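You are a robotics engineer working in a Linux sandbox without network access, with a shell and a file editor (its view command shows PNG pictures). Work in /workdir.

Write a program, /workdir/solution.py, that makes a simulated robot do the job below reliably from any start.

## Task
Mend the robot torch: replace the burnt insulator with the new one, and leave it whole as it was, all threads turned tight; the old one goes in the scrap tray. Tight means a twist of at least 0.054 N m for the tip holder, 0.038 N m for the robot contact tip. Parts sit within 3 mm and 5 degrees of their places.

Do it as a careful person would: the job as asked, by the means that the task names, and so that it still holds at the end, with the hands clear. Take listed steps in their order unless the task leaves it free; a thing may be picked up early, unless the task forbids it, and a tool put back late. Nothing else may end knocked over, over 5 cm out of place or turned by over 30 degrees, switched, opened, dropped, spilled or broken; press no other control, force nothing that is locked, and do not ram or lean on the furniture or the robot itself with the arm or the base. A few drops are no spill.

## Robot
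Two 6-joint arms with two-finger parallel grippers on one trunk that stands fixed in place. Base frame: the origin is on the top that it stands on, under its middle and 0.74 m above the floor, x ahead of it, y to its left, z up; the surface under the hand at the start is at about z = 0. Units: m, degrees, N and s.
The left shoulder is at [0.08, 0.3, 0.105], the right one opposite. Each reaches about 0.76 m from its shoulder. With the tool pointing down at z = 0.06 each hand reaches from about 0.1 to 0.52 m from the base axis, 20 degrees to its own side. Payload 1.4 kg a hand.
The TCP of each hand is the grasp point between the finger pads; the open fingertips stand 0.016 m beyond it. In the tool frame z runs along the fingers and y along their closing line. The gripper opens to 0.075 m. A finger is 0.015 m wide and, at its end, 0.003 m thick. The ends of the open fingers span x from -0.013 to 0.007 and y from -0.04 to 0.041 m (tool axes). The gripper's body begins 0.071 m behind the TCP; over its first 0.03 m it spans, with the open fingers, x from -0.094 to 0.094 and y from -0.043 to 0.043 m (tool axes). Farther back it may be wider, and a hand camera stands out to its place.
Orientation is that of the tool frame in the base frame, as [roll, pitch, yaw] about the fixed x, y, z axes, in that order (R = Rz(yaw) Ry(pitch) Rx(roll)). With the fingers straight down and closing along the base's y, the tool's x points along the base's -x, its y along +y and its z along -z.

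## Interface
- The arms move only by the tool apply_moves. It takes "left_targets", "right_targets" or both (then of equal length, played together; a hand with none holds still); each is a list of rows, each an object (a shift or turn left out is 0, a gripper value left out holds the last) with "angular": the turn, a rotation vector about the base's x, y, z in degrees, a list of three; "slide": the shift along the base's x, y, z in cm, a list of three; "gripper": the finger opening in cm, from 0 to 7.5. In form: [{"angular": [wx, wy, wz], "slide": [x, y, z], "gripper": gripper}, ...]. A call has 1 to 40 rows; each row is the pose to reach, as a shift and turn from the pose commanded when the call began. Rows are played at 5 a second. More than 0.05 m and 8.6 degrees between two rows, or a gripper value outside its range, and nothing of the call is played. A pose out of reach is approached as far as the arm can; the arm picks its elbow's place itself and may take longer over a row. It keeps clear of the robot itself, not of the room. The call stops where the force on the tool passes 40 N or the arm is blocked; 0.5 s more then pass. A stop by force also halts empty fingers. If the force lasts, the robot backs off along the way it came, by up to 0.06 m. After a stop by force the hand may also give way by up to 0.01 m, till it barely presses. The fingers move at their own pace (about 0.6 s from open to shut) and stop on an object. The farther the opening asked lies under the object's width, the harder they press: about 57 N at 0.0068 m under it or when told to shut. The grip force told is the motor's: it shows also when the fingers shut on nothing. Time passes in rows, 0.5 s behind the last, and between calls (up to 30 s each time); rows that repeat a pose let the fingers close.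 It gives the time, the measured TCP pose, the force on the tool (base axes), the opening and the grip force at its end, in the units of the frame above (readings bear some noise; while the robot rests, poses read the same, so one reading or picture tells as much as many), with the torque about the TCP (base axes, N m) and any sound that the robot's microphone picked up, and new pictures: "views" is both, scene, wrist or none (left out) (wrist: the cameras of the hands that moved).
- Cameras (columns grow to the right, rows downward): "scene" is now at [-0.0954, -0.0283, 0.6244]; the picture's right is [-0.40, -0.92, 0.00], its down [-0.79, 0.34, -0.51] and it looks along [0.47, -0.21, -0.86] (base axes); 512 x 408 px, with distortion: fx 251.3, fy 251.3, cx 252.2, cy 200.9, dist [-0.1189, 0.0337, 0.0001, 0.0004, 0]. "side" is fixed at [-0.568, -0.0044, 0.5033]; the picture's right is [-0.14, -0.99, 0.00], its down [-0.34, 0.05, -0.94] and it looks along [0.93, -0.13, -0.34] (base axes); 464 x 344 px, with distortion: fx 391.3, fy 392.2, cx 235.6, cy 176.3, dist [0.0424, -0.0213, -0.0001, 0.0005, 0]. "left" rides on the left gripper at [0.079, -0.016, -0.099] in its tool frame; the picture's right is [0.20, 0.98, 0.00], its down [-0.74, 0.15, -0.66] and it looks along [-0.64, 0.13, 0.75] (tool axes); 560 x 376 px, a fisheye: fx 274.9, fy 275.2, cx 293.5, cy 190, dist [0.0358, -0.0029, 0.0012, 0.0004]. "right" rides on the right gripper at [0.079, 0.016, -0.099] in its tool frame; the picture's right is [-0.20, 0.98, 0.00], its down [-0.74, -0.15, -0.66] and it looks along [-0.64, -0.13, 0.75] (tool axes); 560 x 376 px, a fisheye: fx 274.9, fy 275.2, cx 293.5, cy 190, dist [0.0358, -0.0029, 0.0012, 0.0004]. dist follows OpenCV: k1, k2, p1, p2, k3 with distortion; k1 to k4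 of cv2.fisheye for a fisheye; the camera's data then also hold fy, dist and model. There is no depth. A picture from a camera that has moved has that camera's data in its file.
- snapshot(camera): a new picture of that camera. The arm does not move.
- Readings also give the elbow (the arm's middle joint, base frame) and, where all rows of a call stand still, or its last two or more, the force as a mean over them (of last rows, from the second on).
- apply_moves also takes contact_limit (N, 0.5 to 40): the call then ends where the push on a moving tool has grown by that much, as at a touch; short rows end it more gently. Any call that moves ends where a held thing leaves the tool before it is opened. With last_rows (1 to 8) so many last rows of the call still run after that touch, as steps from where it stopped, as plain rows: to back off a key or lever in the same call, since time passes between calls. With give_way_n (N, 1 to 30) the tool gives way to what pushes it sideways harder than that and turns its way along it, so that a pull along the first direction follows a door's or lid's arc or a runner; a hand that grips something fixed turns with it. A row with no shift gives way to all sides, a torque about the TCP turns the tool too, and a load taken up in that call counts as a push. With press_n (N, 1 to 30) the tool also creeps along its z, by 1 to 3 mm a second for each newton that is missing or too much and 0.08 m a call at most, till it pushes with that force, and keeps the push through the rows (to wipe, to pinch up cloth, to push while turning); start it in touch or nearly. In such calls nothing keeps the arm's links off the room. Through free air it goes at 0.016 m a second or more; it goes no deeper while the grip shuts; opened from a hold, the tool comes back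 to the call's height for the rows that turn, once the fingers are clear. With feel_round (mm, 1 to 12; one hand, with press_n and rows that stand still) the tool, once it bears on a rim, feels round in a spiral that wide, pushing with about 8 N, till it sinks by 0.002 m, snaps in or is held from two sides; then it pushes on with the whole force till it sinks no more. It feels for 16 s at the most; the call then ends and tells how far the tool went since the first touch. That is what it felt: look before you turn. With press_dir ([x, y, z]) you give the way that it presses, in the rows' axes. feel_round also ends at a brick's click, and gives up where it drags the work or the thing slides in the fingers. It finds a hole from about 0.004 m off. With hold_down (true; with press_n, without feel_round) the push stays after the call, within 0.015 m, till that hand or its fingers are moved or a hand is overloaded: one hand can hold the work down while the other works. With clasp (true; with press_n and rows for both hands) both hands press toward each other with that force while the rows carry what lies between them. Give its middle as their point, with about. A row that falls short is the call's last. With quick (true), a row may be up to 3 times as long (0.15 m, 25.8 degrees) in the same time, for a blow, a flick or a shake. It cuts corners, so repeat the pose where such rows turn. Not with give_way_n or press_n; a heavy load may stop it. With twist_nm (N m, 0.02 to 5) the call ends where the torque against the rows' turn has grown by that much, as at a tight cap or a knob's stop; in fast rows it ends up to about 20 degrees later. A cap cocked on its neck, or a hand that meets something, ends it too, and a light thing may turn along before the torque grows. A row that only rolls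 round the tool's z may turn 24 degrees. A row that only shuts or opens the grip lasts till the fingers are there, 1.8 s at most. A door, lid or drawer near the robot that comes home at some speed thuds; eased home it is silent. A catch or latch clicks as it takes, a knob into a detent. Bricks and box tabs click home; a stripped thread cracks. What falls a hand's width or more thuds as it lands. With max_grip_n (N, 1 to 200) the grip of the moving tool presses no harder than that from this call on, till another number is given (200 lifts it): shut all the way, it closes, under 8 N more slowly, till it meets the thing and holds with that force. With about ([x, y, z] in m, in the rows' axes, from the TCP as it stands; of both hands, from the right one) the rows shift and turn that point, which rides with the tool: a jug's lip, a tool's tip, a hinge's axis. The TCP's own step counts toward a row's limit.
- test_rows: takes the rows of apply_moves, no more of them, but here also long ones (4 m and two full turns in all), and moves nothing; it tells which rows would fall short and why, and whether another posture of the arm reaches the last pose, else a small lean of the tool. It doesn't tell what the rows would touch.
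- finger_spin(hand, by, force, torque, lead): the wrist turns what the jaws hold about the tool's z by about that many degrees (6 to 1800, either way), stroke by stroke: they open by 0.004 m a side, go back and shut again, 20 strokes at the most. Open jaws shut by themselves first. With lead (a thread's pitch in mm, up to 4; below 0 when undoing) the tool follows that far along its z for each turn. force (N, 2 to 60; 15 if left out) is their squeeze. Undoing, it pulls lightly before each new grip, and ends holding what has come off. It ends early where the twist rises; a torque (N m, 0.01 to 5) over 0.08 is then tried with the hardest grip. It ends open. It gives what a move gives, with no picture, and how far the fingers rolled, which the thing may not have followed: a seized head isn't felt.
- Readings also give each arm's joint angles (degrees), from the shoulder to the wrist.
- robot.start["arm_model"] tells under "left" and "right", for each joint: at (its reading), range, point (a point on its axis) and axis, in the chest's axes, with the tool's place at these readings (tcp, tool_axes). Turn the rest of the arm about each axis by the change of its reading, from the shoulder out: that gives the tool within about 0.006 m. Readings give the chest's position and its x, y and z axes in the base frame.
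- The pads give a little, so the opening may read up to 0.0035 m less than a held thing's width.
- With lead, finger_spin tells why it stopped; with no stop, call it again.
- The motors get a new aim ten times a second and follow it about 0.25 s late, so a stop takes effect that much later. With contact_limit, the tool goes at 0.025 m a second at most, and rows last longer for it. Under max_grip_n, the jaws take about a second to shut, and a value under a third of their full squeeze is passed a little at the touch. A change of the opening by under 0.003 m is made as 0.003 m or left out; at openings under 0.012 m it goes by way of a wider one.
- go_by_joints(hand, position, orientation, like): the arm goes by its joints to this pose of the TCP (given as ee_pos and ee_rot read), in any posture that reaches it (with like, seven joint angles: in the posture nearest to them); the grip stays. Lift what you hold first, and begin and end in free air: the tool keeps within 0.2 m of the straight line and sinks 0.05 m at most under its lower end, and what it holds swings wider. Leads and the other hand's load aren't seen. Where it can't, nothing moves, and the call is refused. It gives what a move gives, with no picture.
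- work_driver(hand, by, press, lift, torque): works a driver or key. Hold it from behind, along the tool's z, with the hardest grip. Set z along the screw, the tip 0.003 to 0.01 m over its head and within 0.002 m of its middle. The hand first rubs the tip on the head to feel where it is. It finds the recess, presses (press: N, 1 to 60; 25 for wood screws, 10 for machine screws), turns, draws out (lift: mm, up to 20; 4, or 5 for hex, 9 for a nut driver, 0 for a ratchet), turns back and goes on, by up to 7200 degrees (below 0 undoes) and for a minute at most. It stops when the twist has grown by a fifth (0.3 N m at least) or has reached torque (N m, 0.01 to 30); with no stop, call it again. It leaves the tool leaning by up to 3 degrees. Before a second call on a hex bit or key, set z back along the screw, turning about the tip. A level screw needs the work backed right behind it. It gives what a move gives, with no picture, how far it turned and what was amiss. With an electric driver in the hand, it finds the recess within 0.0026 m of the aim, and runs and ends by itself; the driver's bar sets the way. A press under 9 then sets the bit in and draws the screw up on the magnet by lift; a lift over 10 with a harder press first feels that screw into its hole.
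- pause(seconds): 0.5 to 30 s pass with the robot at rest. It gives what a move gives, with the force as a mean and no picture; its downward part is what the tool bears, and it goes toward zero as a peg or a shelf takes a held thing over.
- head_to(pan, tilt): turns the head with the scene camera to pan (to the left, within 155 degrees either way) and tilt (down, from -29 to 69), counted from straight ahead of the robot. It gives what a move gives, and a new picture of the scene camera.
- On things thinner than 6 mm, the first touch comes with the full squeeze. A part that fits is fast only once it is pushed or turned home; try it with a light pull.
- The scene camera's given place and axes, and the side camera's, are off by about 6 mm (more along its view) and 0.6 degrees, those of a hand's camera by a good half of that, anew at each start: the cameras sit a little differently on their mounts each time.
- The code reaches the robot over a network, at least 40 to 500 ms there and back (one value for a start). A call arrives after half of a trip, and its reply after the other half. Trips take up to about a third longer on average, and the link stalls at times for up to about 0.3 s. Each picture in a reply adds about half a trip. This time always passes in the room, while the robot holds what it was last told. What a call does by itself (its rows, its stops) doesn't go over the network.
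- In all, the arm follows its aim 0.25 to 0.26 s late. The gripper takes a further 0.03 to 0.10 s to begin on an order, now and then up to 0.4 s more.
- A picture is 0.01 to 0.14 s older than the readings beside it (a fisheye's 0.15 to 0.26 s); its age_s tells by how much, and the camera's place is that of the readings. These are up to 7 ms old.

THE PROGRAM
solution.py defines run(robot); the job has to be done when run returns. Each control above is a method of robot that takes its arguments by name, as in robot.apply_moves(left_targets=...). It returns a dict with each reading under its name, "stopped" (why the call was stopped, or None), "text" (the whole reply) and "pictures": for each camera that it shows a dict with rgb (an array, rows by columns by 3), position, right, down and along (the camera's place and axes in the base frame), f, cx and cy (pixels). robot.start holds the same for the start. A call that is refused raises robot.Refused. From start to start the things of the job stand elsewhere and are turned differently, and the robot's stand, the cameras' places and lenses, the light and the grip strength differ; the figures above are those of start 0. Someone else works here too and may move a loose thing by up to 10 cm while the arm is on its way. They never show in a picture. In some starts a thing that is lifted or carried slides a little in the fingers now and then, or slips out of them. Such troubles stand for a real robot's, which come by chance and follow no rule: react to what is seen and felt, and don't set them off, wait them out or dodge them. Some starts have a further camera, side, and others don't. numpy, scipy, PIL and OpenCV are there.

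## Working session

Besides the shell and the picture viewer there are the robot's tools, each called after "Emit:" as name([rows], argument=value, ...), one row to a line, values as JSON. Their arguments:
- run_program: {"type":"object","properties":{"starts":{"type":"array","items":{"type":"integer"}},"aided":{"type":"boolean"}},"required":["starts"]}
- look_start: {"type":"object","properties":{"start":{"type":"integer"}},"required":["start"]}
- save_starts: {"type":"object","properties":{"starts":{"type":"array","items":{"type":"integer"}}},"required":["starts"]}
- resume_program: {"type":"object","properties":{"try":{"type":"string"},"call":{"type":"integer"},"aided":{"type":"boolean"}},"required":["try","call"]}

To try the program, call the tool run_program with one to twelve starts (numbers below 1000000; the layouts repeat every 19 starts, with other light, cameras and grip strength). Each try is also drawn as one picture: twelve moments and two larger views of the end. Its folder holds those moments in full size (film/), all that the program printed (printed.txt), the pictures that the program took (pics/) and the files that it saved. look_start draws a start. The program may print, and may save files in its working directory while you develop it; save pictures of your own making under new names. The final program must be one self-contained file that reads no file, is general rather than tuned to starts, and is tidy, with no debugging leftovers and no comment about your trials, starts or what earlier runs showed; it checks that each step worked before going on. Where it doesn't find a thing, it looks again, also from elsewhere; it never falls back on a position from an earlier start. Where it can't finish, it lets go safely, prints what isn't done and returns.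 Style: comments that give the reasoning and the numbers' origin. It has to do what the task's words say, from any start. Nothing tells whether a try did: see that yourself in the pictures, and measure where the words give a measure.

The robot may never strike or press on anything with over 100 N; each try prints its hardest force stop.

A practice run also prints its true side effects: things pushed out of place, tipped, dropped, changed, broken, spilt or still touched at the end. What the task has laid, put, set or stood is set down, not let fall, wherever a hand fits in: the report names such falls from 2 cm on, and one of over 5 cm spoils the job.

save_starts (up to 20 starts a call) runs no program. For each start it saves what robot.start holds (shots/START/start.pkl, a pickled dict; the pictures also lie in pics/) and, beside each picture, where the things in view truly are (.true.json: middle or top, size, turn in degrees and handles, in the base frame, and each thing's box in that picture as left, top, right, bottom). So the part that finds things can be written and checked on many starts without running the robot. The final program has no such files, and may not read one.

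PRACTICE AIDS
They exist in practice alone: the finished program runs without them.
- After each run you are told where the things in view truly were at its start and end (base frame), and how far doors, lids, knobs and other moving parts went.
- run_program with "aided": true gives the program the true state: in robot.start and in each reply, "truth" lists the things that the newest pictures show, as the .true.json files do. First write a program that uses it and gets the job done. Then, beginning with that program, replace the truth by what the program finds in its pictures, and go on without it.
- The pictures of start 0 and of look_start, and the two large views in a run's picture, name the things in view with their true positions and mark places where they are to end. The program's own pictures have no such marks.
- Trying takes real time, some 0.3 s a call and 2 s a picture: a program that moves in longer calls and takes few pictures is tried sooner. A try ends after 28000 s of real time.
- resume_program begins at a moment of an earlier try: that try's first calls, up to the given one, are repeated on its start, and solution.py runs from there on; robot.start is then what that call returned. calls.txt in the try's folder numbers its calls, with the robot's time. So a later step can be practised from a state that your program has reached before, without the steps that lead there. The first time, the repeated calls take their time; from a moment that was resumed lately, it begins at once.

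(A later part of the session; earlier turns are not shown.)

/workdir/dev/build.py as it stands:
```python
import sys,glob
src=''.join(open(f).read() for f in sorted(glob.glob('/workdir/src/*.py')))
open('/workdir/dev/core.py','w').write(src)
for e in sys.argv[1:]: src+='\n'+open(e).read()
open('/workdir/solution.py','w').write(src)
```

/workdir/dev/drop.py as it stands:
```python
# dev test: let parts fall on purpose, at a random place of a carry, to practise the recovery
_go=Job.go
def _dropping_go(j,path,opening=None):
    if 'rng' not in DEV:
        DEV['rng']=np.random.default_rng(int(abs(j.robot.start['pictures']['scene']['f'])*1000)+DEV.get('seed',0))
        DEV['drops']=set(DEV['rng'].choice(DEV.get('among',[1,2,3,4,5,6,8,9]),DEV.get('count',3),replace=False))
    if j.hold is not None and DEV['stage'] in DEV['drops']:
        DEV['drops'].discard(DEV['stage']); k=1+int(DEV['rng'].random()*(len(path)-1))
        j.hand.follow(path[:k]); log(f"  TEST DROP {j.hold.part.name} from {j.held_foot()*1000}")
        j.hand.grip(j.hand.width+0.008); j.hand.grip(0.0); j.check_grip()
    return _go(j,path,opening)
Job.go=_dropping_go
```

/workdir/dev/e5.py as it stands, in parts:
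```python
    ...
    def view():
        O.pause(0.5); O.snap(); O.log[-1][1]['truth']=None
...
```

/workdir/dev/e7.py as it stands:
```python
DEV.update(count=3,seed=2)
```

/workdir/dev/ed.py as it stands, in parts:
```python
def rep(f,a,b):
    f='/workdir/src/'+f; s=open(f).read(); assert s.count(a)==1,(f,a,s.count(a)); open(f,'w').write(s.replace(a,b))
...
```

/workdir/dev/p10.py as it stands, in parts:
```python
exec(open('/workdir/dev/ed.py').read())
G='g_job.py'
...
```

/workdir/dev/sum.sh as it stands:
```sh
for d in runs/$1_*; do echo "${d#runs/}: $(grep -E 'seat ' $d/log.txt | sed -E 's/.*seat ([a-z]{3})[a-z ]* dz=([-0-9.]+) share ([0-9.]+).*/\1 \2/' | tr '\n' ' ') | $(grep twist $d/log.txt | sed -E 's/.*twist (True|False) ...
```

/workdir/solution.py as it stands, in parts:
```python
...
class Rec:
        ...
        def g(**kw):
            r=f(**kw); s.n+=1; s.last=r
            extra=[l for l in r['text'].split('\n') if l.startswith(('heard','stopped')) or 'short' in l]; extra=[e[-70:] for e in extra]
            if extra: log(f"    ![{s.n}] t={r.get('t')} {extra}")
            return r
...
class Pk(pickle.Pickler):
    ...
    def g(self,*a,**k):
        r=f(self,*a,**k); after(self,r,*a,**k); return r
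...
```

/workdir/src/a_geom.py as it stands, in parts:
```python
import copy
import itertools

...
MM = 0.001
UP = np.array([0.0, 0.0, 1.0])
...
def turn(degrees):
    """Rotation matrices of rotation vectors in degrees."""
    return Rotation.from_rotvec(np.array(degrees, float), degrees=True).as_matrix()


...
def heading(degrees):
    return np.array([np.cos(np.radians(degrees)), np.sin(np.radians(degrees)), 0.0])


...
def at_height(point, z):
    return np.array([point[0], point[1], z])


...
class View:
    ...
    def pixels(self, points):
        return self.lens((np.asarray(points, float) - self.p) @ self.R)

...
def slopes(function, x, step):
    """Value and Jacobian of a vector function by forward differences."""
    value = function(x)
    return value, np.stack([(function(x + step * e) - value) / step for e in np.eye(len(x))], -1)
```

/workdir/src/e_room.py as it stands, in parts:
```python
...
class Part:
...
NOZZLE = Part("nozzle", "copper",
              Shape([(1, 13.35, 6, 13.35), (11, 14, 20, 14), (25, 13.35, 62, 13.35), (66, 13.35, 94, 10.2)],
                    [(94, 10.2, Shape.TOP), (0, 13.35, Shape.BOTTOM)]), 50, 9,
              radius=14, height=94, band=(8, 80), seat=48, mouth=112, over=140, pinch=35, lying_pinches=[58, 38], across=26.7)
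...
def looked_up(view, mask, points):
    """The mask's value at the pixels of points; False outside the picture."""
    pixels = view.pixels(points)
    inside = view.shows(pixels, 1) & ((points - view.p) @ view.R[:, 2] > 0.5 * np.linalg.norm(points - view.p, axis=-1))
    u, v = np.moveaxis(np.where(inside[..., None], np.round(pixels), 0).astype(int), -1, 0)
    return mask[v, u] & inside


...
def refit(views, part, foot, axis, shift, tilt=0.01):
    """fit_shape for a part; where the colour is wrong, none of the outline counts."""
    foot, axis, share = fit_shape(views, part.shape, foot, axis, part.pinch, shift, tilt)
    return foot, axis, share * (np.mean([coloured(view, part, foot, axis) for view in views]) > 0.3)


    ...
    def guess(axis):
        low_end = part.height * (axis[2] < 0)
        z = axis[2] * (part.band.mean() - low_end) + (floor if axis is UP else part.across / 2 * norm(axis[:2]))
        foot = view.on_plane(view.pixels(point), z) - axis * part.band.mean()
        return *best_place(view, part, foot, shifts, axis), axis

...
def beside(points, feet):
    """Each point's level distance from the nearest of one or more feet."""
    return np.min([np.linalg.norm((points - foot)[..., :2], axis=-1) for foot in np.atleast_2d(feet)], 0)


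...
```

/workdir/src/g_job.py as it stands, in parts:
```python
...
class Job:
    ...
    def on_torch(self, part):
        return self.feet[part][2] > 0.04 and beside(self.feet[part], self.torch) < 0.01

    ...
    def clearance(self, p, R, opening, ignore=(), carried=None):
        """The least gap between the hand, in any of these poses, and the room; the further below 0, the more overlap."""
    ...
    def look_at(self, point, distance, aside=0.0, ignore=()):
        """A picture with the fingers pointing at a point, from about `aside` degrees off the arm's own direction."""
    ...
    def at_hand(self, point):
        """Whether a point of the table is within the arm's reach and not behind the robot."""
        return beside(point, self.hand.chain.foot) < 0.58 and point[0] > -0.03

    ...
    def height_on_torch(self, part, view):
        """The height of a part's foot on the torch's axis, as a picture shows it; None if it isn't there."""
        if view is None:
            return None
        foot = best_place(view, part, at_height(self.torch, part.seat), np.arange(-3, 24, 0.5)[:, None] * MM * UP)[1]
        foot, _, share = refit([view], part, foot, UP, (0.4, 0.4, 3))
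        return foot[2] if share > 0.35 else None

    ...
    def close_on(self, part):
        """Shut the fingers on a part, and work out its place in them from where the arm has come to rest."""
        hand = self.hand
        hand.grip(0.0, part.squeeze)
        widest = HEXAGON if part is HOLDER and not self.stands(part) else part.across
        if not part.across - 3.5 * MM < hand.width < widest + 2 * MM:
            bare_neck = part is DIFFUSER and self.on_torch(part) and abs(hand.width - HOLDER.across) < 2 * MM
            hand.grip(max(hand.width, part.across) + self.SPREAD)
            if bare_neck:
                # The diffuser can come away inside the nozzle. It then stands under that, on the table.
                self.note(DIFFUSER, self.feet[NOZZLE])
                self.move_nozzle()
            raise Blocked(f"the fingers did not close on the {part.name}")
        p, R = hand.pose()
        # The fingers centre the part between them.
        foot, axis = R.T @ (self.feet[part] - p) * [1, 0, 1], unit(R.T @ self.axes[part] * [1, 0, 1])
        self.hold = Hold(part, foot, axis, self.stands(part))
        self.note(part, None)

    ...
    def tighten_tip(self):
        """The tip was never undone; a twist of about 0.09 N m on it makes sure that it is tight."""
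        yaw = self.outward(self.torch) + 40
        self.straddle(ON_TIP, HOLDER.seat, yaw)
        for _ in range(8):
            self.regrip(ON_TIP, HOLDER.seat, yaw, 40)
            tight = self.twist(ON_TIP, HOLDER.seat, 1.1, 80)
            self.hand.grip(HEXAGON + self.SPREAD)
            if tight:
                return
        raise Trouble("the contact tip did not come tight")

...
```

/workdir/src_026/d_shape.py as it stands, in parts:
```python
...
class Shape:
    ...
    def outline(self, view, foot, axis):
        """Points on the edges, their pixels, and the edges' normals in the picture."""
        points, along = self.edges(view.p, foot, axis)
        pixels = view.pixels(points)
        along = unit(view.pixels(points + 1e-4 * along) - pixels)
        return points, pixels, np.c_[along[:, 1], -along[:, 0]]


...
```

```bash
cd /workdir; bash dev/sum.sh 035; grep -h "twist" runs/035_*/log.txt | sed -E 's/.*twist//' | head -30; grep -h "heard" runs/035_*/log.txt | grep -o "heard: [a-z ,]*" | sort | uniq -c; grep -B3 -A6 "has been moved" runs/035_start33923/log.txt | cut -c1-190
```

```text
035_start30993: new 0.0 tip 3.8 tip 0.1 dif 0.5 noz 0.3  | True True  | pecks 1 1 1 1 1 
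035_start31983: new -0.5 tip 3.4 tip 0.3 dif 0.2 noz 0.2  | True True  | pecks 1 2 1 1 1 
035_start32953: new -0.1 tip 1.5 tip -0.4 dif 0.7 noz -0.6  | True True  | pecks 1 1 1 1 1 
035_start33923: new -0.2 tip 3.6 tip -0.1 dif 2.6 dif 0.9 noz 0.1  | True True  | pecks 1 1 1 1 1 
035_start34912: new -2.5 tip 3.9 tip 1.1 dif 0.7 noz -1.0  | True True  | pecks 1 1 1 1 1 
035_start35884: new -0.1 tip 3.6 tip -0.3 dif -0.3 noz 0.2  | True True  | pecks 1 1 1 1 1 
035_start36875: new -0.1 tip 3.5 tip 0.2 dif 0.7 noz 0.3  | True True  | pecks 1 2 1 1 1 
035_start37846: new 2.6 tip 3.7 tip 0.2 dif 0.5 noz 0.1  | True True  | pecks 1 1 1 1 1 
035_start38806: new 1.8 tip 3.0 tip -0.6 dif 1.0 noz -1.2  | True True  | pecks 1 1 1 1 1 
035_start39787: new -2.4 tip 4.8 tip -0.1 dif 1.3 noz 0.4  | True True  | pecks 1 2 1 1 1 
035_start40768: new 2.0 tip 2.5 tip -0.1 dif 1.8 noz 0.2  | True True  | pecks 1 1 1 1 1 
035_start41753: new 0.9 tip 4.0 tip -0.3 dif -0.4 noz 0.9  | True True  | pecks 1 1 1 1 1 
 True lags [0.8 0.6 1.2 1.4 1.7 1.4 2.6 0.3]
 True lags [0.  0.1 0.9 0.9 0.9 0.9 1.1 0.1]
 True lags [0.6 0.3 1.7 1.6 1.6 1.7 2.3 0.3]
 True lags [0.3 0.3 0.8 0.  0.1 0.1 1.2 0.1]
 True lags [0.7 1.5 1.9 1.9 1.9 2.2 3.2 0.5]
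 True lags [0.7 0.4 0.3 0.3 0.2 0.1 1.4 0. ]
 True lags [1.1 0.7 1.3 1.5 1.5 1.6 2.5 0.5]
 True lags [0.9 0.1 0.  0.1 0.8 1.  1.2 0.1]
 True lags [0.7 1.7 1.6 1.2 1.4 2.  2.9 0.4]
 True lags [0.6 0.6 0.5 0.4 0.2 0.9 1.1 0. ]
 True lags [0.4 1.3 1.2 1.6 1.6 1.8 3.1 0.2]
 True lags [0.2 0.5 0.  0.1 0.  1.  1.4 0.2]
 True lags [0.5 1.3 1.1 1.5 1.4 1.7 2.9 0.4]
 True lags [0.3 0.4 0.  0.  0.  1.1 1.1 0. ]
 True lags [0.9 0.5 1.6 1.5 1.9 1.9 3.2 0.6]
 True lags [0.9 0.9 0.8 0.8 1.  1.1 1.2 0.2]
 True lags [0.8 0.7 1.7 1.4 1.5 1.7 2.8 0.6]
 True lags [0.1 0.6 1.1 0.9 1.  0.9 1.1 0. ]
 True lags [0.5 1.3 1.8 1.6 1.6 2.1 3.3 0.7]
 True lags [1.  1.1 1.  1.  0.9 1.  1.2 0.1]
 True lags [0.5 1.7 1.7 1.3 2.  1.8 3.  0.4]
 True lags [0.6 0.4 0.4 0.1 0.2 0.1 1.5 0.1]
 True lags [0.8 0.4 1.4 1.2 1.3 1.5 2.8 0.4]
 True lags [0.5 0.2 0.  0.  0.9 1.1 1.5 0.1]
     12 heard: pop
     12 heard: snap
  [131|334s] let go at [146.01 155.3    4.  ] r=0.17
5 fit the new insulator (call 133, real 477s)
  [137|350s] inspect new insulator at [279.22 252.89   6.  ] -> foot [277.9  249.91   0.  ] axis [-0.  0.  1.] share 0.89
>>> Trying again: the new insulator has been moved.
  [143|370s] inspect new insulator at [277.9  249.91   6.  ] -> foot [314.76 293.4    0.  ] axis [-0. -0.  1.] share 0.87
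  [147|379s] grip new insulator w=19.0 lean 6.0 tilt 0 yaw -0 at [314.95 294.15  -0.09]
  [149|382s] hold new insulator d=[-0.35 -0.16  0.57] a=[-0.04 -1.38] s=0.80
  [151|387s] hold new insulator d=[-0.72 -0.1   0.97] a=[-0.1  -1.83] s=0.80
  [156|397s] let go at [311.08 206.04  70.05] r=0.27
  [156|397s] pecks 1: (-0.3 0.1 0.5) dz=0.1
```

View /workdir/runs/035_start39787/film.png

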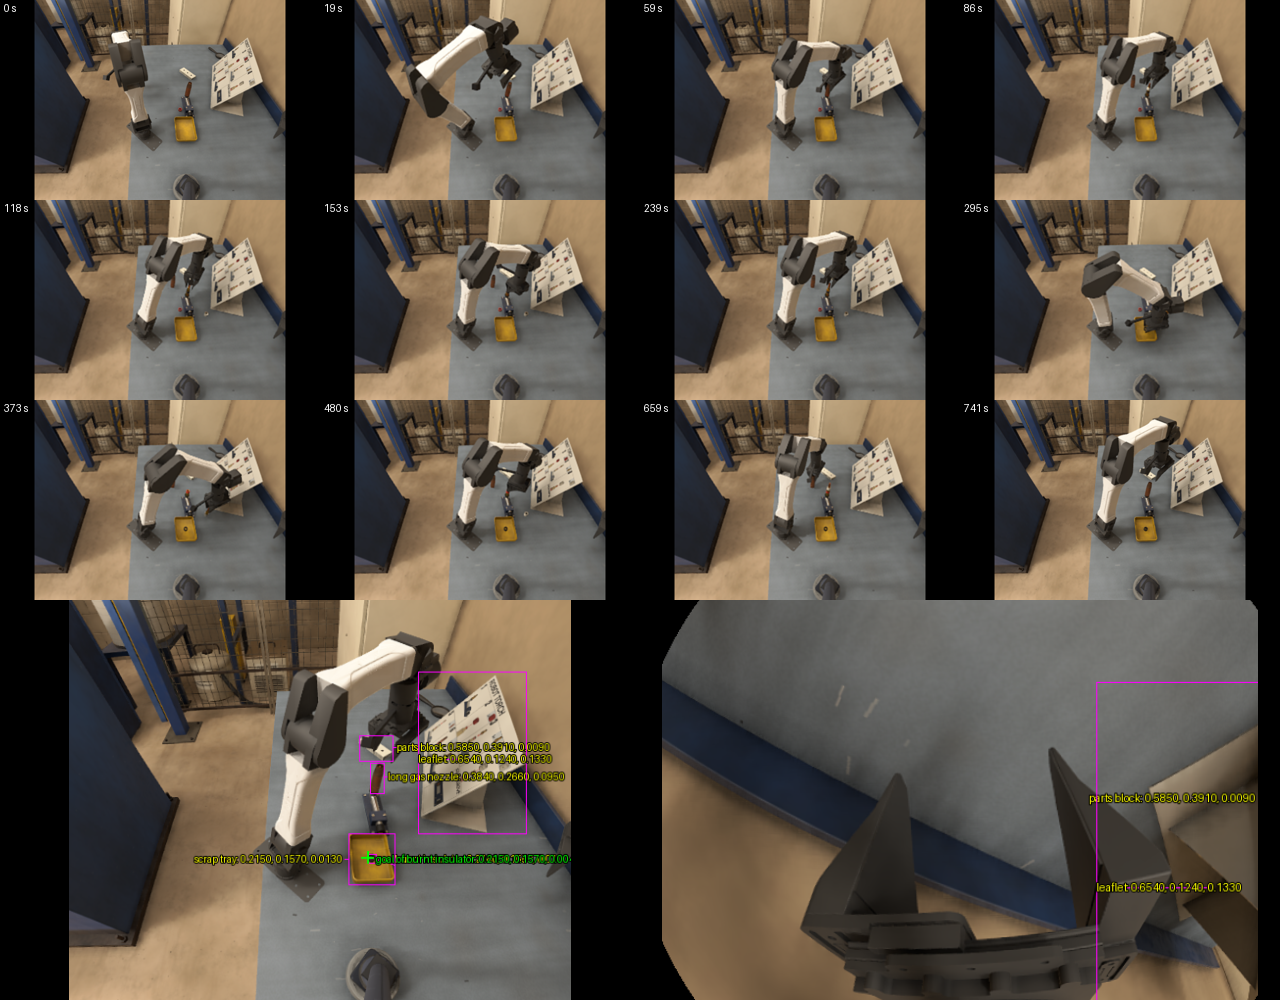

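```bash
cd /workdir; python3 dev/build.py; awk 'length>120{print FILENAME":"FNR": "length}' src/*.py; grep -n -i -E "start [0-9]|trial|earlier run|debug|todo|open\(|pickle|\.load|imwrite|truth" solution.py; python3 - <<'E'
import ast,re,collections
s=open('/workdir/solution.py').read(); t=ast.parse(s)
names=collections.Counter(re.findall(r'[A-Za-z_]\w*',re.sub(r'""".*?"""|#.*','',s)))
for n in ast.walk(t):
    if isinstance(n,(ast.FunctionDef,ast.ClassDef)) and names[n.name]<2 and not n.name.startswith('__'): print('unused def',n.name)
    if isinstance(n,ast.Name) and isinstance(n.ctx,ast.Store) and names[n.id]<2: print('unused name',n.id,n.lineno)
    if isinstance(n,ast.Attribute) and isinstance(n.ctx,ast.Store) and names[n.attr]<2: print('unused attr',n.attr,n.lineno)
    if isinstance(n,ast.alias) and names[n.asname or n.name.split('.')[0]]<2: print('unused import',n.name)
    if isinstance(n,ast.FunctionDef):
        used={x.id for x in ast.walk(n) if isinstance(x,ast.Name) and isinstance(x.ctx,ast.Load)}
        for a in n.args.args:
            if a.arg not in used and a.arg not in('self','_','cls'): print('unused arg',n.name,a.arg)
        for x in ast.walk(n):
            if isinstance(x,ast.Name) and isinstance(x.ctx,ast.Store) and x.id not in used and x.id!='_': print('unused local',n.name,x.id)
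E
sed -n 72,158p src/a_geom.py
```

```text
src/d_shape.py:117: 121
src/e_room.py:45: 126
src/e_room.py:51: 125
src/e_room.py:101: 121
src/f_hold.py:66: 126
src/f_hold.py:73: 124
src/g_job.py:56: 121
src/g_job.py:246: 126
src/g_job.py:343: 122
src/g_job.py:428: 129
src/g_job.py:533: 121
src/g_job.py:590: 122
src/g_job.py:802: 124
unused def run
class Chain:
    """An arm's nominal kinematics over its six real joints (the model's third one is a dummy)."""

    JOINTS = [0, 1, 3, 4, 5, 6]

    def __init__(self, start, side):
        model = start["arm_model"][side]
        chest, axes = np.array(start["chest position"]), np.array(start["chest axes"]).T
        self.home = np.array(model["at"])[self.JOINTS]
        self.low, self.high = np.array(model["range"])[self.JOINTS].T
        self.points = chest + np.array(model["point"])[self.JOINTS] @ axes.T
        self.axes = unit(np.array(model["axis"])[self.JOINTS] @ axes.T)
        self.tcp = chest + axes @ model["tcp"]
        self.tool = Rotation.from_matrix(axes @ np.array(model["tool_axes"]).T).as_matrix()
        self.shift(np.eye(3), np.zeros(3))

    def shift(self, R, t):
        """Turn and shift the whole arm."""
        self.points, self.axes = self.points @ R.T + t, self.axes @ R.T
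        self.tcp, self.tool = R @ self.tcp + t, R @ self.tool
        self.foot = at_height(self.points[0], 0.0)
        self._cross = np.array([np.cross(np.eye(3), a) for a in self.axes])

    def frames(self, q):
        """TCP, tool axes, and a point and the axis of each joint, for rows of joint angles."""
        a = np.radians(np.atleast_2d(q) - self.home)[:, :, None, None]
        steps = np.eye(3) + np.sin(a) * self._cross + (1 - np.cos(a)) * (self._cross @ self._cross)
        R, t = np.tile(np.eye(3), (len(a), 1, 1)), np.zeros((len(a), 3))
        points, axes = [], []
        for k in range(6):
            points.append(R @ self.points[k] + t)
            axes.append(R @ self.axes[k])
            R = R @ steps[:, k]
            t = points[-1] - R @ self.points[k]
        return R @ self.tcp + t, R @ self.tool, np.stack(points, 1), np.stack(axes, 1)

    def pose(self, q):
        p, R, _, _ = self.frames(q)
        return (p[0], R[0]) if np.ndim(q) == 1 else (p, R)

    def jacobian(self, q):
        """Shift (m) and turn (rad) of the tool per degree of each joint."""
        p, R, points, axes = self.frames(q)
        J = np.concatenate([np.cross(axes, p[:, None] - points), axes], 2).transpose(0, 2, 1)
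        return p, R, np.radians(J)

    def solve(self, p, R, seed=None):
        """Joint angles for rows of poses (Newton's method); NaN where there is no solution."""
        p = np.atleast_2d(p)
        R = np.broadcast_to(R, (len(p), 3, 3))
        if seed is None:
            # The elbow-up posture, swung toward the target and rolled like it.
            q = np.tile([0.0, 5.0, 100.0, 60.0, 90.0, 0.0], (len(p), 1))
            out = p - self.foot
            swing = np.degrees(np.arctan2(out[:, 1], out[:, 0]))
            yaw = np.degrees(np.arctan2(-R[:, 0, 1], R[:, 1, 1]))
            q[:, 0] = swing * np.sign(self.axes[0, 2])
            q[:, 5] = wrap(yaw - swing) * -np.sign(self.axes[5] @ self.tool[:, 2])
        else:
            q = np.array(np.broadcast_to(seed, (len(p), 6)), float)
        for _ in range(25):
            now_p, now_R, J = self.jacobian(q)
            miss = np.c_[p - now_p, np.radians(turn_of(R @ now_R.transpose(0, 2, 1)))]
            solved = np.abs(miss).max(1) < 1e-6
            if solved.all():
                break
            Jt = J.transpose(0, 2, 1)
            step = np.linalg.solve(Jt @ J + 1e-10 * np.eye(6), Jt @ miss[:, :, None])[:, :, 0]
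            q += step * np.minimum(1, 20 / (np.abs(step).max(1, keepdims=True) + 1e-9))
        q[~solved] = np.nan
        return q


class View:
    """One picture with its lens and its camera's pose (columns of R: right, down, along)."""

    def __init__(self, picture):
        self.rgb = np.asarray(picture["rgb"])
        self.focal = np.array([picture["f"], picture.get("fy", picture["f"])], float)
        self.centre = np.array([picture["cx"], picture["cy"]], float)
        self.dist = np.r_[picture.get("dist", []), np.zeros(5)][:5]
        self.fisheye = picture.get("model") == "fisheye"
        self.hidden = self.carried = np.zeros(self.rgb.shape[:2], bool)  # where the hand and its load are in the way
        self.p = np.array(picture["position"], float)
        self.R = Rotation.from_matrix(np.array([picture[k] for k in ("right", "down", "along")]).T).as_matrix()

    def _spread(self, angle):
```

```bash
cd /workdir; for x in d_shape.py:117 e_room.py:45 e_room.py:51 e_room.py:101 f_hold.py:66 f_hold.py:73 g_job.py:56 g_job.py:246 g_job.py:343 g_job.py:428 g_job.py:533 g_job.py:590 g_job.py:802; do sed -n "${x#*:}p" src/${x%:*}; done
```

```text
            J = slopes(lambda y: (view.pixels(points + y[:3] * MM + np.cross(np.radians(y[3:]), arms)) * normals).sum(1),
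              radius=14, height=94, band=(8, 80), seat=48, mouth=112, over=140, pinch=35, lying_pinches=[58, 38], across=26.7)
              radius=10, height=67, band=(42, 64), seat=73, mouth=82, over=82, pinch=25, lying_pinches=[52, 15], across=12.2)
    around = np.array([heading(a) * r for a in range(0, 360, 15) for r in np.sqrt(area) + np.array([0.01, 0.025, 0.04])])
            moves = np.array(list(itertools.product(np.arange(-2 * MM, part.height - self.pinch, MM), np.arange(-3, 4) * MM)))
            fits = [refit([view], part, *guess[1:], (1.5, 0.4, 3), 3) for guess in sorted(guesses, key=lambda g: -g[0])[:6]]
        """The least gap between the hand, in any of these poses, and the room; the further below 0, the more overlap."""
        return sorted((p for p in points if self.at_hand(p) and not looked_up(view, taken, p)), key=lambda p: beside(p, near))
            z = self.height_on_torch(part, self.look_at(at_height(self.torch, rest + part.height), 0.035, 45, ("torch",)))
        if part is not NOZZLE and self.clearance(p, R, opening, (part,)) < min(self.clearance(p, R, opening, (part, NOZZLE)), 0):
        others = [self.tray, self.torch, *self.shunned] + [f for part, f in self.feet.items() if not self.on_torch(part)]
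            spot = first + turn(UP * yaw) @ (stride * np.sqrt(attempt) * heading(42.5 + 137.5 * attempt) * [1.25, 0.8, 0])
                # The last stretch takes 0.1 N m and ends at a hard stop. 2.3 degrees are 0.26 N m; twice that does no harm.
```

```bash
cd /workdir; cat > dev/p11.py <<'E'
exec(open('/workdir/dev/ed.py').read())
G='g_job.py'
rep('a_geom.py','import copy\n','''"""Mend the robot torch: swap its burnt insulator for the new one, and build it up again.

The torch stands upright in its clamp. From the top down it bears the nozzle (a snap fit), the gas
diffuser (a light push fit), the tip holder with the contact tip in it (threaded) and the insulator,
which sits loose on the torch's stub. The arm on the torch's side does the whole job:

1. The parts fit with half a millimetre to spare, but the arm's readings are off by millimetres and
   degrees. So the hand's camera first pictures the room from twelve poses, and the joints' offsets
   and the camera's mount are worked out from these pictures.
2. The parts come off one by one and are stood on bare table. The tip stays in its holder.
3. The burnt insulator goes in the tray, the new one on the stub, and the rest goes back on.

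Parts are found by their colour and outline. Each is looked at before it is taken, while it is held
and after it is let go; a step that goes astray is begun anew from how things then stand.
Lengths are in m (MM converts), angles in degrees. A part's foot is the middle of its lower end.
"""
import copy
''')
rep('d_shape.py','''            J = slopes(lambda y: (view.pixels(points + y[:3] * MM + np.cross(np.radians(y[3:]), arms)) * normals).sum(1),
                       np.zeros(6), 1e-3)[1]
''','''            J = slopes(lambda y: view.pixels(points + y[:3] * MM + np.cross(np.radians(y[3:]), arms)),
                       np.zeros(6), 1e-3)[1]
            J = np.einsum("nd,ndk->nk", normals, J)
''')
rep('e_room.py','''over=140, pinch=35, lying_pinches=[58, 38], across=26.7)''','''over=140,
              pinch=35, lying_pinches=[58, 38], across=26.7)''')
rep('e_room.py','''over=82, pinch=25, lying_pinches=[52, 15], across=12.2)''','''over=82,
              pinch=25, lying_pinches=[52, 15], across=12.2)''')
rep('e_room.py','''    around = np.array([heading(a) * r for a in range(0, 360, 15) for r in np.sqrt(area) + np.array([0.01, 0.025, 0.04])])
''','''    around = np.array([heading(a) * (np.sqrt(area) + r) for a in range(0, 360, 15) for r in (0.01, 0.025, 0.04)])
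''')
rep('f_hold.py','''            moves = np.array(list(itertools.product(np.arange(-2 * MM, part.height - self.pinch, MM), np.arange(-3, 4) * MM)))
''','''            slides = np.arange(-2 * MM, part.height - self.pinch, MM)
            moves = np.array(list(itertools.product(slides, np.arange(-3, 4) * MM)))
''')
rep('f_hold.py','''            fits = [refit([view], part, *guess[1:], (1.5, 0.4, 3), 3) for guess in sorted(guesses, key=lambda g: -g[0])[:6]]
''','''            guesses.sort(key=lambda guess: -guess[0])
            fits = [refit([view], part, *guess[1:], (1.5, 0.4, 3), 3) for guess in guesses[:6]]
''')
rep(G,'''"""The least gap between the hand, in any of these poses, and the room; the further below 0, the more overlap."""''','''"""The least gap between the room and the hand in any of these poses; the more overlap, the further below 0."""''')
rep(G,'''        return sorted((p for p in points if self.at_hand(p) and not looked_up(view, taken, p)), key=lambda p: beside(p, near))
''','''        points = [p for p in points if self.at_hand(p) and not looked_up(view, taken, p)]
        return sorted(points, key=lambda p: beside(p, near))
''')
rep(G,'''            z = self.height_on_torch(part, self.look_at(at_height(self.torch, rest + part.height), 0.035, 45, ("torch",)))
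''','''            top = at_height(self.torch, rest + part.height)
            z = self.height_on_torch(part, self.look_at(top, 0.035, 45, ("torch",)))
''')
rep(G,'''        if part is not NOZZLE and self.clearance(p, R, opening, (part,)) < min(self.clearance(p, R, opening, (part, NOZZLE)), 0):
''','''        room, without_nozzle = (self.clearance(p, R, opening, ignore) for ignore in ((part,), (part, NOZZLE)))
        if room < min(without_nozzle, 0):
''')
rep(G,'''        others = [self.tray, self.torch, *self.shunned] + [f for part, f in self.feet.items() if not self.on_torch(part)]
''','''        others = [self.tray, self.torch, *self.shunned, *self.feet.values()]
''')
rep(G,'''            spot = first + turn(UP * yaw) @ (stride * np.sqrt(attempt) * heading(42.5 + 137.5 * attempt) * [1.25, 0.8, 0])
''','''            seed = stride * np.sqrt(attempt) * heading(42.5 + 137.5 * attempt)
            spot = first + turn(UP * yaw) @ (seed * [1.25, 0.8, 0])
''')
rep(G,'''                # The last stretch takes 0.1 N m and ends at a hard stop. 2.3 degrees are 0.26 N m; twice that does no harm.
''','''                # The last stretch takes 0.1 N m and ends at a hard stop. A lag of 2.3 degrees is 0.26 N m:
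                # safely past that stretch, and well over the 0.054 N m asked for.
''')
rep(G,'''"""The tip was never undone; a twist of about 0.09 N m on it makes sure that it is tight."""''','''"""The tip was never undone; a twist of about 0.09 N m makes sure of the 0.038 N m asked for."""''')
rep(G,'''                # The diffuser can come away inside the nozzle. It then stands under that, on the table.
''','''                # The diffuser has come away inside the nozzle after all, so look for it under that.
''')
E
python3 dev/p11.py; awk 'length>120{print FILENAME":"FNR": "length}' src/*.py; python3 dev/build.py; python3 -m py_compile solution.py; sed -n 1,30p dev/mock.py | cut -c1-160; timeout 550 python3 dev/mock.py 1,2,3,4,5,6,8,9 2 2>&1 | tail -12 | cut -c1-200
```

```text
# offline kinematic mock: finds planning dead ends for parts lying at random places
import sys,glob,collections,io,contextlib
exec(open('/workdir/dev/core.py').read())
import pickle,time,traceback
np.set_printoptions(precision=3,suppress=True,linewidth=190)
PARTS={p.name:p for p in (NOZZLE,DIFFUSER,HOLDER,BURNT,FRESH)}
def unpickle(path):
    class U(pickle.Unpickler):
        def persistent_load(s,k): return None if k=='R' else PARTS[k[1:]] if k[0]=='P' else globals()[k[1:]]
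    return U(open(path,'rb')).load()
W={}; S={}
def follow(h,path,free=True,opening=None,**o):
    j=S['job']
    if opening is not None: h.width=opening
    if len(path)>1:
        p,R=h.pose(np.array(path)); ig=('torch','base','plate',S['part'],DIFFUSER)
        pts=hand_points(h.width); P=p[:,None]+pts@R.transpose(0,2,1)
        S['low']=min(S['low'],P[:,pts[:,2]<-0.02,2].min())
    h.q=np.array(path[-1]); S['rows']+=len(path)
Hand.follow=follow
def grip(h,opening,force=None): h.width=opening if opening>0 else S['target'].across-0.001
Hand.grip=grip
Hand.settle=lambda h,p,R,*a,**k: h.move(p,R)
Job.look=lambda j: "view"
Job.scene=lambda j,pan=None: 'view'
Room.add_views=lambda r,views,found=None: None
Hold.as_seen=lambda h,v: h
def inspect(j,part,point,floor,sides=(-30,30)):
    j.note(part,at_height(point,floor))
    for aside in sides:
  0 ok | start0 new insulator r=0.10 gap=14 dir=up new:-5/0@0.10 in  low 44
  1 ok | start10 new insulator r=0.29 gap=12 dir=61 new:39/16@0.30 new:14/0@0.22 in  low 10
5 {'ok': 2, 'nested': 0} picks Counter({1: 1, 2: 1}) 2s
  0 ok | start0 tip holder r=0.31 gap=26 dir=-88 tip:7/90@0.31 tip:60/4@0.40 in tip:-5/0@0.17 in  low 17
  1 ok | start12 tip holder r=0.36 gap=23 dir=-99 tip:-28/90@0.37 tip:60/4@0.40 in tip:6/0@0.35 in  low 17
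6 {'ok': 2, 'nested': 2} picks Counter({3: 2}) 3s
  0 ok | start0 diffuser r=0.12 gap=51 dir=152 dif:40/20@0.11 dif:6/0@0.22 in  low 11
  1 ok | start12 diffuser r=0.24 gap=33 dir=-146 noz:10/0@0.18 dif:-34/21@0.24 dif:6/0@0.24 in {'the nozzle stood too close to the diffuser.': 1} low 14
8 {'ok': 2, 'nested': 0} picks Counter({2: 1, 3: 1}) 3s
  0 ok | start0 nozzle r=0.35 gap=85 dir=109 noz:62/8@0.37 noz:10/0@0.37 in  low 12
  1 ok | start12 nozzle r=0.23 gap=76 dir=-104 noz:-0/90@0.24 noz:53/2@0.23 noz:10/0@0.36 in  low 10
9 {'ok': 2, 'nested': 0} picks Counter({2: 1, 3: 1}) 2s
```

```bash
cd /workdir; echo "DEV.update(count=3,seed=3)" > dev/e7.py; python3 dev/build.py dev/x.py dev/drop.py dev/e7.py; rm -rf runs/02[0-3]_*
```

```text
(no output)
```

Emit:
run_program(starts=[0,1,3,4,6,7,8,10,13,15,17,3307], aided=true)

```text
start 0: the program ran to its end; ended at 802 s after 382 calls; force stops 0; side effects: none; picture: runs/036_start0/film.png
truly, at the start (base frame, m): new insulator middle [0.179, -0.199, 0.006], turned -111.0 degrees; robot contact tip middle [0.299, -0.182, 0.123], turned -45.0 degrees; long gas nozzle middle [0.299, -0.182, 0.095], turned -45.0 degrees; scrap top [0.372, -0.351, 0.004], turned -22.0 degrees; scrap tray middle [0.372, -0.351, 0.013], turned -22.0 degrees; magnifying glass middle [0.204, 0.43, 0.009], turned -20.0 degrees; parts block middle [0.179, 0.026, 0.009], turned -72.0 degrees; leaflet middle [0.558, -0.009, 0.133], turned -56.0 degrees
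truly, at the end (base frame, m): new insulator middle [0.299, -0.182, 0.076], turned 173.0 degrees; robot contact tip middle [0.299, -0.182, 0.123], turned 25.0 degrees; long gas nozzle middle [0.299, -0.182, 0.095], turned -45.0 degrees; burnt insulator middle [0.367, -0.347, 0.01], turned -36.0 degrees; scrap top [0.372, -0.351, 0.004], turned -22.0 degrees; magnifying glass middle [0.204, 0.43, 0.009], turned -20.0 degrees; scrap tray middle [0.372, -0.351, 0.013], turned -22.0 degrees; parts block middle [0.179, 0.026, 0.009], turned -72.0 degrees; leaflet middle [0.558, -0.009, 0.133], turned -56.0 degrees
Trying again: the tip holder left the fingers.
Trying again: the tip holder left the fingers.
Trying again: the tip holder is not standing.
Trying again: the tip holder needs a better hold.
Trying again: the diffuser left the fingers.
The torch is mended.

start 1: the program ran to its end; ended at 745 s after 335 calls; force stops 0; side effects: none; picture: runs/036_start1/film.png
truly, at the start (base frame, m): new insulator middle [0.298, 0.248, 0.006], turned 111.0 degrees; long gas nozzle middle [0.384, 0.267, 0.095], turned -135.0 degrees; scrap top [0.215, 0.157, 0.004], turned -137.0 degrees; scrap tray middle [0.215, 0.157, 0.013], turned -137.0 degrees; leaflet middle [0.654, 0.124, 0.133], turned -155.0 degrees
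truly, at the end (base frame, m): new insulator middle [0.383, 0.267, 0.076], turned 12.0 degrees; robot contact tip middle [0.384, 0.267, 0.123], turned 42.0 degrees; long gas nozzle middle [0.385, 0.266, 0.095], turned -57.0 degrees; burnt insulator middle [0.219, 0.156, 0.01], turned -142.0 degrees; scrap top [0.215, 0.157, 0.004], turned -137.0 degrees; scrap tray middle [0.215, 0.157, 0.013], turned -137.0 degrees; parts block middle [0.585, 0.391, 0.009], turned -101.0 degrees; leaflet middle [0.654, 0.124, 0.133], turned -155.0 degrees
Trying again: the tip holder left the fingers.
Trying again: the diffuser left the fingers.
Trying again: the nozzle left the fingers.
The torch is mended.

start 3: the program ran to its end; ended at 101 s after 49 calls; force stops 0; side effects: none; picture: runs/036_start3/film.png
truly, at the start (base frame, m): new insulator middle [0.404, 0.118, 0.006], turned 137.0 degrees; robot contact tip middle [0.384, 0.267, 0.123], turned -135.0 degrees; long gas nozzle middle [0.384, 0.267, 0.095], turned -135.0 degrees; scrap top [0.286, -0.013, 0.004], turned -157.0 degrees; scrap tray middle [0.286, -0.013, 0.013], turned -157.0 degrees; parts block middle [0.503, 0.417, 0.009], turned -152.0 degrees; leaflet middle [0.637, 0.081, 0.133], turned -140.0 degrees
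truly, at the end (base frame, m): new insulator middle [0.404, 0.118, 0.006], turned 137.0 degrees; gas diffuser middle [0.384, 0.266, 0.103], turned -137.0 degrees; tip holder middle [0.384, 0.267, 0.093], turned -135.0 degrees; robot contact tip middle [0.384, 0.267, 0.123], turned -135.0 degrees; long gas nozzle middle [0.261, 0.323, 0.047], turned -78.0 degrees; burnt insulator middle [0.383, 0.266, 0.076], turned -135.0 degrees; scrap top [0.286, -0.013, 0.004], turned -157.0 degrees; scrap tray middle [0.286, -0.013, 0.013], turned -157.0 degrees; parts block middle [0.503, 0.417, 0.009], turned -152.0 degrees; leaflet middle [0.637, 0.081, 0.133], turned -140.0 degrees
Stopped: 'axis'. Not done: take off the nozzle; take off the diffuser; unscrew the tip holder; put the burnt insulator in the tray; fit the new insulator; screw in the tip holder; tighten the contact tip; fit the diffuser; push on the nozzle.

start 4: the program ran to its end; ended at 814 s after 337 calls; force stops 0; side effects: none; picture: runs/036_start4/film.png
truly, at the start (base frame, m): new insulator middle [0.164, -0.002, 0.006], turned -40.0 degrees; robot contact tip middle [0.299, -0.182, 0.123], turned -45.0 degrees; long gas nozzle middle [0.299, -0.182, 0.095], turned -45.0 degrees; scrap top [0.383, -0.119, 0.004], turned -124.0 degrees; scrap tray middle [0.383, -0.119, 0.013], turned -124.0 degrees; parts block middle [0.257, 0.037, 0.009], turned -40.0 degrees; magnifying glass middle [0.204, 0.43, 0.009], turned -20.0 degrees; leaflet middle [0.617, -0.059, 0.133], turned -49.0 degrees
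truly, at the end (base frame, m): new insulator middle [0.299, -0.182, 0.076], turned -84.0 degrees; robot contact tip middle [0.299, -0.182, 0.123], turned 133.0 degrees; long gas nozzle middle [0.299, -0.182, 0.095], turned -46.0 degrees; burnt insulator middle [0.383, -0.125, 0.01], turned 139.0 degrees; scrap top [0.383, -0.119, 0.004], turned -124.0 degrees; scrap tray middle [0.383, -0.119, 0.013], turned -124.0 degrees; parts block middle [0.257, 0.037, 0.009], turned -40.0 degrees; magnifying glass middle [0.204, 0.43, 0.009], turned -20.0 degrees; leaflet middle [0.617, -0.059, 0.133], turned -49.0 degrees
Trying again: the burnt insulator left the fingers.
Trying again: the tip holder left the fingers.
Trying again: the diffuser left the fingers.
The torch is mended.

start 6: the program ran to its end; ended at 766 s after 316 calls; force stops 0; side effects: none; picture: runs/036_start6/film.png
truly, at the start (base frame, m): new insulator middle [0.409, 0.187, 0.006], turned -14.0 degrees; robot contact tip middle [0.384, 0.267, 0.123], turned -135.0 degrees; long gas nozzle middle [0.384, 0.267, 0.095], turned -135.0 degrees; scrap top [0.206, 0.085, 0.004], turned -147.0 degrees; scrap tray middle [0.206, 0.085, 0.013], turned -147.0 degrees; parts block middle [0.524, 0.314, 0.009], turned -153.0 degrees; leaflet middle [0.676, 0.115, 0.133], turned -123.0 degrees
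truly, at the end (base frame, m): new insulator middle [0.384, 0.267, 0.076], turned -32.0 degrees; robot contact tip middle [0.384, 0.267, 0.123], turned 44.0 degrees; long gas nozzle middle [0.384, 0.267, 0.095], turned -141.0 degrees; burnt insulator middle [0.207, 0.084, 0.01], turned -171.0 degrees; scrap top [0.206, 0.085, 0.004], turned -147.0 degrees; parts block middle [0.524, 0.314, 0.009], turned -153.0 degrees; scrap tray middle [0.206, 0.085, 0.013], turned -147.0 degrees; leaflet middle [0.676, 0.115, 0.133], turned -123.0 degrees
Trying again: the nozzle has slid in the fingers.
Trying again: the tip holder left the fingers.
Trying again: the diffuser left the fingers.
Trying again: the nozzle left the fingers.
The torch is mended.

start 7: the program ran to its end; ended at 777 s after 371 calls; force stops 0; side effects: none; picture: runs/036_start7/film.png
truly, at the start (base frame, m): new insulator middle [0.111, -0.095, 0.006], turned 81.0 degrees; robot contact tip middle [0.299, -0.182, 0.123], turned -45.0 degrees; long gas nozzle middle [0.299, -0.182, 0.095], turned -45.0 degrees; scrap top [0.417, -0.367, 0.004], turned -76.0 degrees; scrap tray middle [0.417, -0.367, 0.013], turned -76.0 degrees; magnifying glass middle [0.204, 0.43, 0.009], turned -20.0 degrees; parts block middle [0.293, -0.062, 0.009], turned -15.0 degrees; leaflet middle [0.475, 0.037, 0.133], turned -45.0 degrees
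truly, at the end (base frame, m): new insulator middle [0.299, -0.181, 0.076], turned 45.0 degrees; robot contact tip middle [0.299, -0.182, 0.123], turned 132.0 degrees; long gas nozzle middle [0.299, -0.181, 0.095], turned -2.0 degrees; burnt insulator middle [0.415, -0.36, 0.01], turned -68.0 degrees; scrap top [0.417, -0.367, 0.004], turned -76.0 degrees; magnifying glass middle [0.204, 0.43, 0.009], turned -20.0 degrees; parts block middle [0.293, -0.062, 0.009], turned -15.0 degrees; scrap tray middle [0.417, -0.367, 0.013], turned -76.0 degrees; leaflet middle [0.475, 0.037, 0.133], turned -45.0 degrees
Trying again: the nozzle has slid in the fingers.
Trying again: the diffuser left the fingers.
Trying again: the tip holder has slid in the fingers.
Trying again: the burnt insulator left the fingers.
Trying again: the nozzle has slid in the fingers.
Trying again: the nozzle needs a better hold.
The torch is mended.

start 8: the program ran to its end; ended at 854 s after 374 calls; force stops 0; side effects: none; picture: runs/036_start8/film.png
truly, at the start (base frame, m): new insulator middle [0.28, 0.241, 0.006], turned -105.0 degrees; robot contact tip middle [0.313, 0.196, 0.123], turned -135.0 degrees; long gas nozzle middle [0.313, 0.196, 0.095], turned -135.0 degrees; scrap top [0.147, 0.137, 0.004], turned -112.0 degrees; parts block middle [0.484, 0.141, 0.009], turned -134.0 degrees; scrap tray middle [0.147, 0.137, 0.013], turned -112.0 degrees; leaflet middle [0.528, -0.051, 0.133], turned -137.0 degrees
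truly, at the end (base frame, m): new insulator middle [0.313, 0.196, 0.076], turned -70.0 degrees; robot contact tip middle [0.313, 0.196, 0.123], turned 48.0 degrees; long gas nozzle middle [0.313, 0.196, 0.095], turned 177.0 degrees; burnt insulator middle [0.149, 0.144, 0.01], turned 79.0 degrees; scrap top [0.147, 0.137, 0.004], turned -112.0 degrees; parts block middle [0.484, 0.141, 0.009], turned -134.0 degrees; scrap tray middle [0.147, 0.137, 0.013], turned -112.0 degrees; leaflet middle [0.528, -0.051, 0.133], turned -137.0 degrees
Trying again: the nozzle left the fingers.
Trying again: the nozzle is not standing.
Trying again: the tip holder left the fingers.
Trying again: the new insulator left the fingers.
The torch is mended.

start 10: the program ran to its end; ended at 783 s after 332 calls; force stops 0; side effects: none; picture: runs/036_start10/film.png
truly, at the start (base frame, m): new insulator middle [0.267, -0.253, 0.006], turned -152.0 degrees; robot contact tip middle [0.334, -0.217, 0.123], turned -45.0 degrees; long gas nozzle middle [0.334, -0.217, 0.095], turned -45.0 degrees; scrap top [0.54, -0.396, 0.004], turned -30.0 degrees; magnifying glass middle [0.239, 0.395, 0.009], turned -20.0 degrees; scrap tray middle [0.54, -0.396, 0.013], turned -30.0 degrees; leaflet middle [0.621, -0.15, 0.133], turned -33.0 degrees; parts block middle [0.143, -0.082, 0.009], turned -32.0 degrees
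truly, at the end (base frame, m): new insulator middle [0.335, -0.217, 0.076], turned -169.0 degrees; robot contact tip middle [0.334, -0.217, 0.123], turned 131.0 degrees; long gas nozzle middle [0.335, -0.217, 0.095], turned -29.0 degrees; burnt insulator middle [0.536, -0.389, 0.01], turned -87.0 degrees; scrap top [0.54, -0.396, 0.004], turned -30.0 degrees; magnifying glass middle [0.239, 0.395, 0.009], turned -20.0 degrees; parts block middle [0.143, -0.082, 0.009], turned -32.0 degrees; leaflet middle [0.621, -0.15, 0.133], turned -33.0 degrees; scrap tray middle [0.54, -0.396, 0.013], turned -30.0 degrees
Trying again: the nozzle left the fingers.
Trying again: the new insulator left the fingers.
Trying again: the nozzle has slid in the fingers.
Trying again: the nozzle needs a better hold.
The torch is mended.

start 13: the program ran to its end; ended at 773 s after 353 calls; force stops 0; side effects: none; picture: runs/036_start13/film.png
truly, at the start (base frame, m): new insulator middle [0.057, -0.077, 0.006], turned 28.0 degrees; robot contact tip middle [0.228, -0.111, 0.123], turned -45.0 degrees; long gas nozzle middle [0.228, -0.111, 0.095], turned -45.0 degrees; scrap top [0.352, -0.304, 0.004], turned -77.0 degrees; scrap tray middle [0.352, -0.304, 0.013], turned -77.0 degrees; magnifying glass middle [0.133, 0.501, 0.009], turned -20.0 degrees; leaflet middle [0.477, 0.03, 0.133], turned -64.0 degrees; parts block middle [0.165, 0.014, 0.009], turned -24.0 degrees
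truly, at the end (base frame, m): new insulator middle [0.228, -0.111, 0.076], turned -59.0 degrees; robot contact tip middle [0.228, -0.111, 0.123], turned 139.0 degrees; long gas nozzle middle [0.228, -0.111, 0.095], turned -6.0 degrees; burnt insulator middle [0.355, -0.304, 0.01], turned -96.0 degrees; scrap top [0.352, -0.304, 0.004], turned -77.0 degrees; parts block middle [0.165, 0.014, 0.009], turned -24.0 degrees; magnifying glass middle [0.133, 0.501, 0.009], turned -20.0 degrees; scrap tray middle [0.352, -0.304, 0.013], turned -77.0 degrees; leaflet middle [0.477, 0.03, 0.133], turned -64.0 degrees
Trying again: the diffuser left the fingers.
Trying again: the burnt insulator left the fingers.
Trying again: the nozzle has slid in the fingers.
Trying again: the nozzle needs a better hold.
The torch is mended.

start 15: the program ran to its end; ended at 751 s after 333 calls; force stops 0; side effects: none; picture: runs/036_start15/film.png
truly, at the start (base frame, m): new insulator middle [0.186, -0.187, 0.006], turned -27.0 degrees; robot contact tip middle [0.299, -0.182, 0.123], turned -45.0 degrees; long gas nozzle middle [0.299, -0.182, 0.095], turned -45.0 degrees; scrap top [0.371, -0.414, 0.004], turned -50.0 degrees; scrap tray middle [0.371, -0.414, 0.013], turned -50.0 degrees; magnifying glass middle [0.204, 0.43, 0.009], turned -20.0 degrees; leaflet middle [0.514, 0.048, 0.133], turned -36.0 degrees; parts block middle [0.177, -0.032, 0.009], turned -81.0 degrees
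truly, at the end (base frame, m): new insulator middle [0.299, -0.181, 0.076], turned -116.0 degrees; robot contact tip middle [0.299, -0.182, 0.123], turned 171.0 degrees; long gas nozzle middle [0.299, -0.182, 0.095], turned -45.0 degrees; burnt insulator middle [0.37, -0.409, 0.01], turned 28.0 degrees; scrap top [0.371, -0.415, 0.004], turned -50.0 degrees; magnifying glass middle [0.204, 0.43, 0.009], turned -20.0 degrees; parts block middle [0.177, -0.032, 0.009], turned -81.0 degrees; scrap tray middle [0.371, -0.415, 0.013], turned -50.0 degrees; leaflet middle [0.514, 0.048, 0.133], turned -36.0 degrees
Trying again: the burnt insulator left the fingers.
Trying again: the new insulator left the fingers.
Trying again: the tip holder left the fingers.
The torch is mended.

start 17: the program ran to its end; ended at 992 s after 402 calls; force stops 0; side effects: none; picture: runs/036_start17/film.png
truly, at the start (base frame, m): new insulator middle [0.321, -0.26, 0.006], turned 57.0 degrees; robot contact tip middle [0.334, -0.217, 0.123], turned -45.0 degrees; long gas nozzle middle [0.334, -0.217, 0.095], turned -45.0 degrees; scrap top [0.536, -0.404, 0.004], turned -67.0 degrees; magnifying glass middle [0.239, 0.395, 0.009], turned -20.0 degrees; scrap tray middle [0.536, -0.404, 0.013], turned -67.0 degrees; parts block middle [0.293, -0.079, 0.009], turned -15.0 degrees; leaflet middle [0.574, -0.08, 0.133], turned -50.0 degrees
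truly, at the end (base frame, m): new insulator middle [0.334, -0.217, 0.076], turned -69.0 degrees; robot contact tip middle [0.334, -0.217, 0.123], turned 133.0 degrees; long gas nozzle middle [0.334, -0.217, 0.095], turned -61.0 degrees; burnt insulator middle [0.54, -0.399, 0.01], turned -41.0 degrees; scrap top [0.536, -0.404, 0.004], turned -67.0 degrees; magnifying glass middle [0.239, 0.395, 0.009], turned -20.0 degrees; parts block middle [0.293, -0.079, 0.009], turned -15.0 degrees; leaflet middle [0.574, -0.08, 0.133], turned -50.0 degrees; scrap tray middle [0.536, -0.404, 0.013], turned -67.0 degrees
Trying again: the diffuser left the fingers.
Trying again: the new insulator left the fingers.
Trying again: the new insulator needs a better hold.
Trying again: the diffuser left the fingers.
Trying again: the diffuser needs a better hold.
Trying again: the nozzle left the fingers.
The torch is mended.

start 3307: the program ran to its end; ended at 805 s after 380 calls; force stops 0; side effects: none; picture: runs/036_start3307/film.png
truly, at the start (base frame, m): new insulator middle [0.298, 0.248, 0.006], turned 111.0 degrees; robot contact tip middle [0.384, 0.267, 0.123], turned -135.0 degrees; long gas nozzle middle [0.384, 0.267, 0.095], turned -135.0 degrees; scrap top [0.215, 0.157, 0.004], turned -137.0 degrees; scrap tray middle [0.215, 0.157, 0.013], turned -137.0 degrees; leaflet middle [0.654, 0.124, 0.133], turned -155.0 degrees
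truly, at the end (base frame, m): new insulator middle [0.384, 0.266, 0.076], turned 12.0 degrees; robot contact tip middle [0.384, 0.267, 0.123], turned 73.0 degrees; long gas nozzle middle [0.384, 0.267, 0.095], turned -170.0 degrees; burnt insulator middle [0.219, 0.155, 0.01], turned -170.0 degrees; scrap top [0.215, 0.157, 0.004], turned -137.0 degrees; scrap tray middle [0.215, 0.157, 0.013], turned -137.0 degrees; parts block middle [0.585, 0.391, 0.009], turned -101.0 degrees; leaflet middle [0.654, 0.124, 0.133], turned -155.0 degrees
Trying again: the nozzle left the fingers.
Trying again: the nozzle is not standing.
Trying again: the diffuser left the fingers.
Trying again: the diffuser is not standing.
Trying again: the tip holder left the fingers.
The torch is mended.
```

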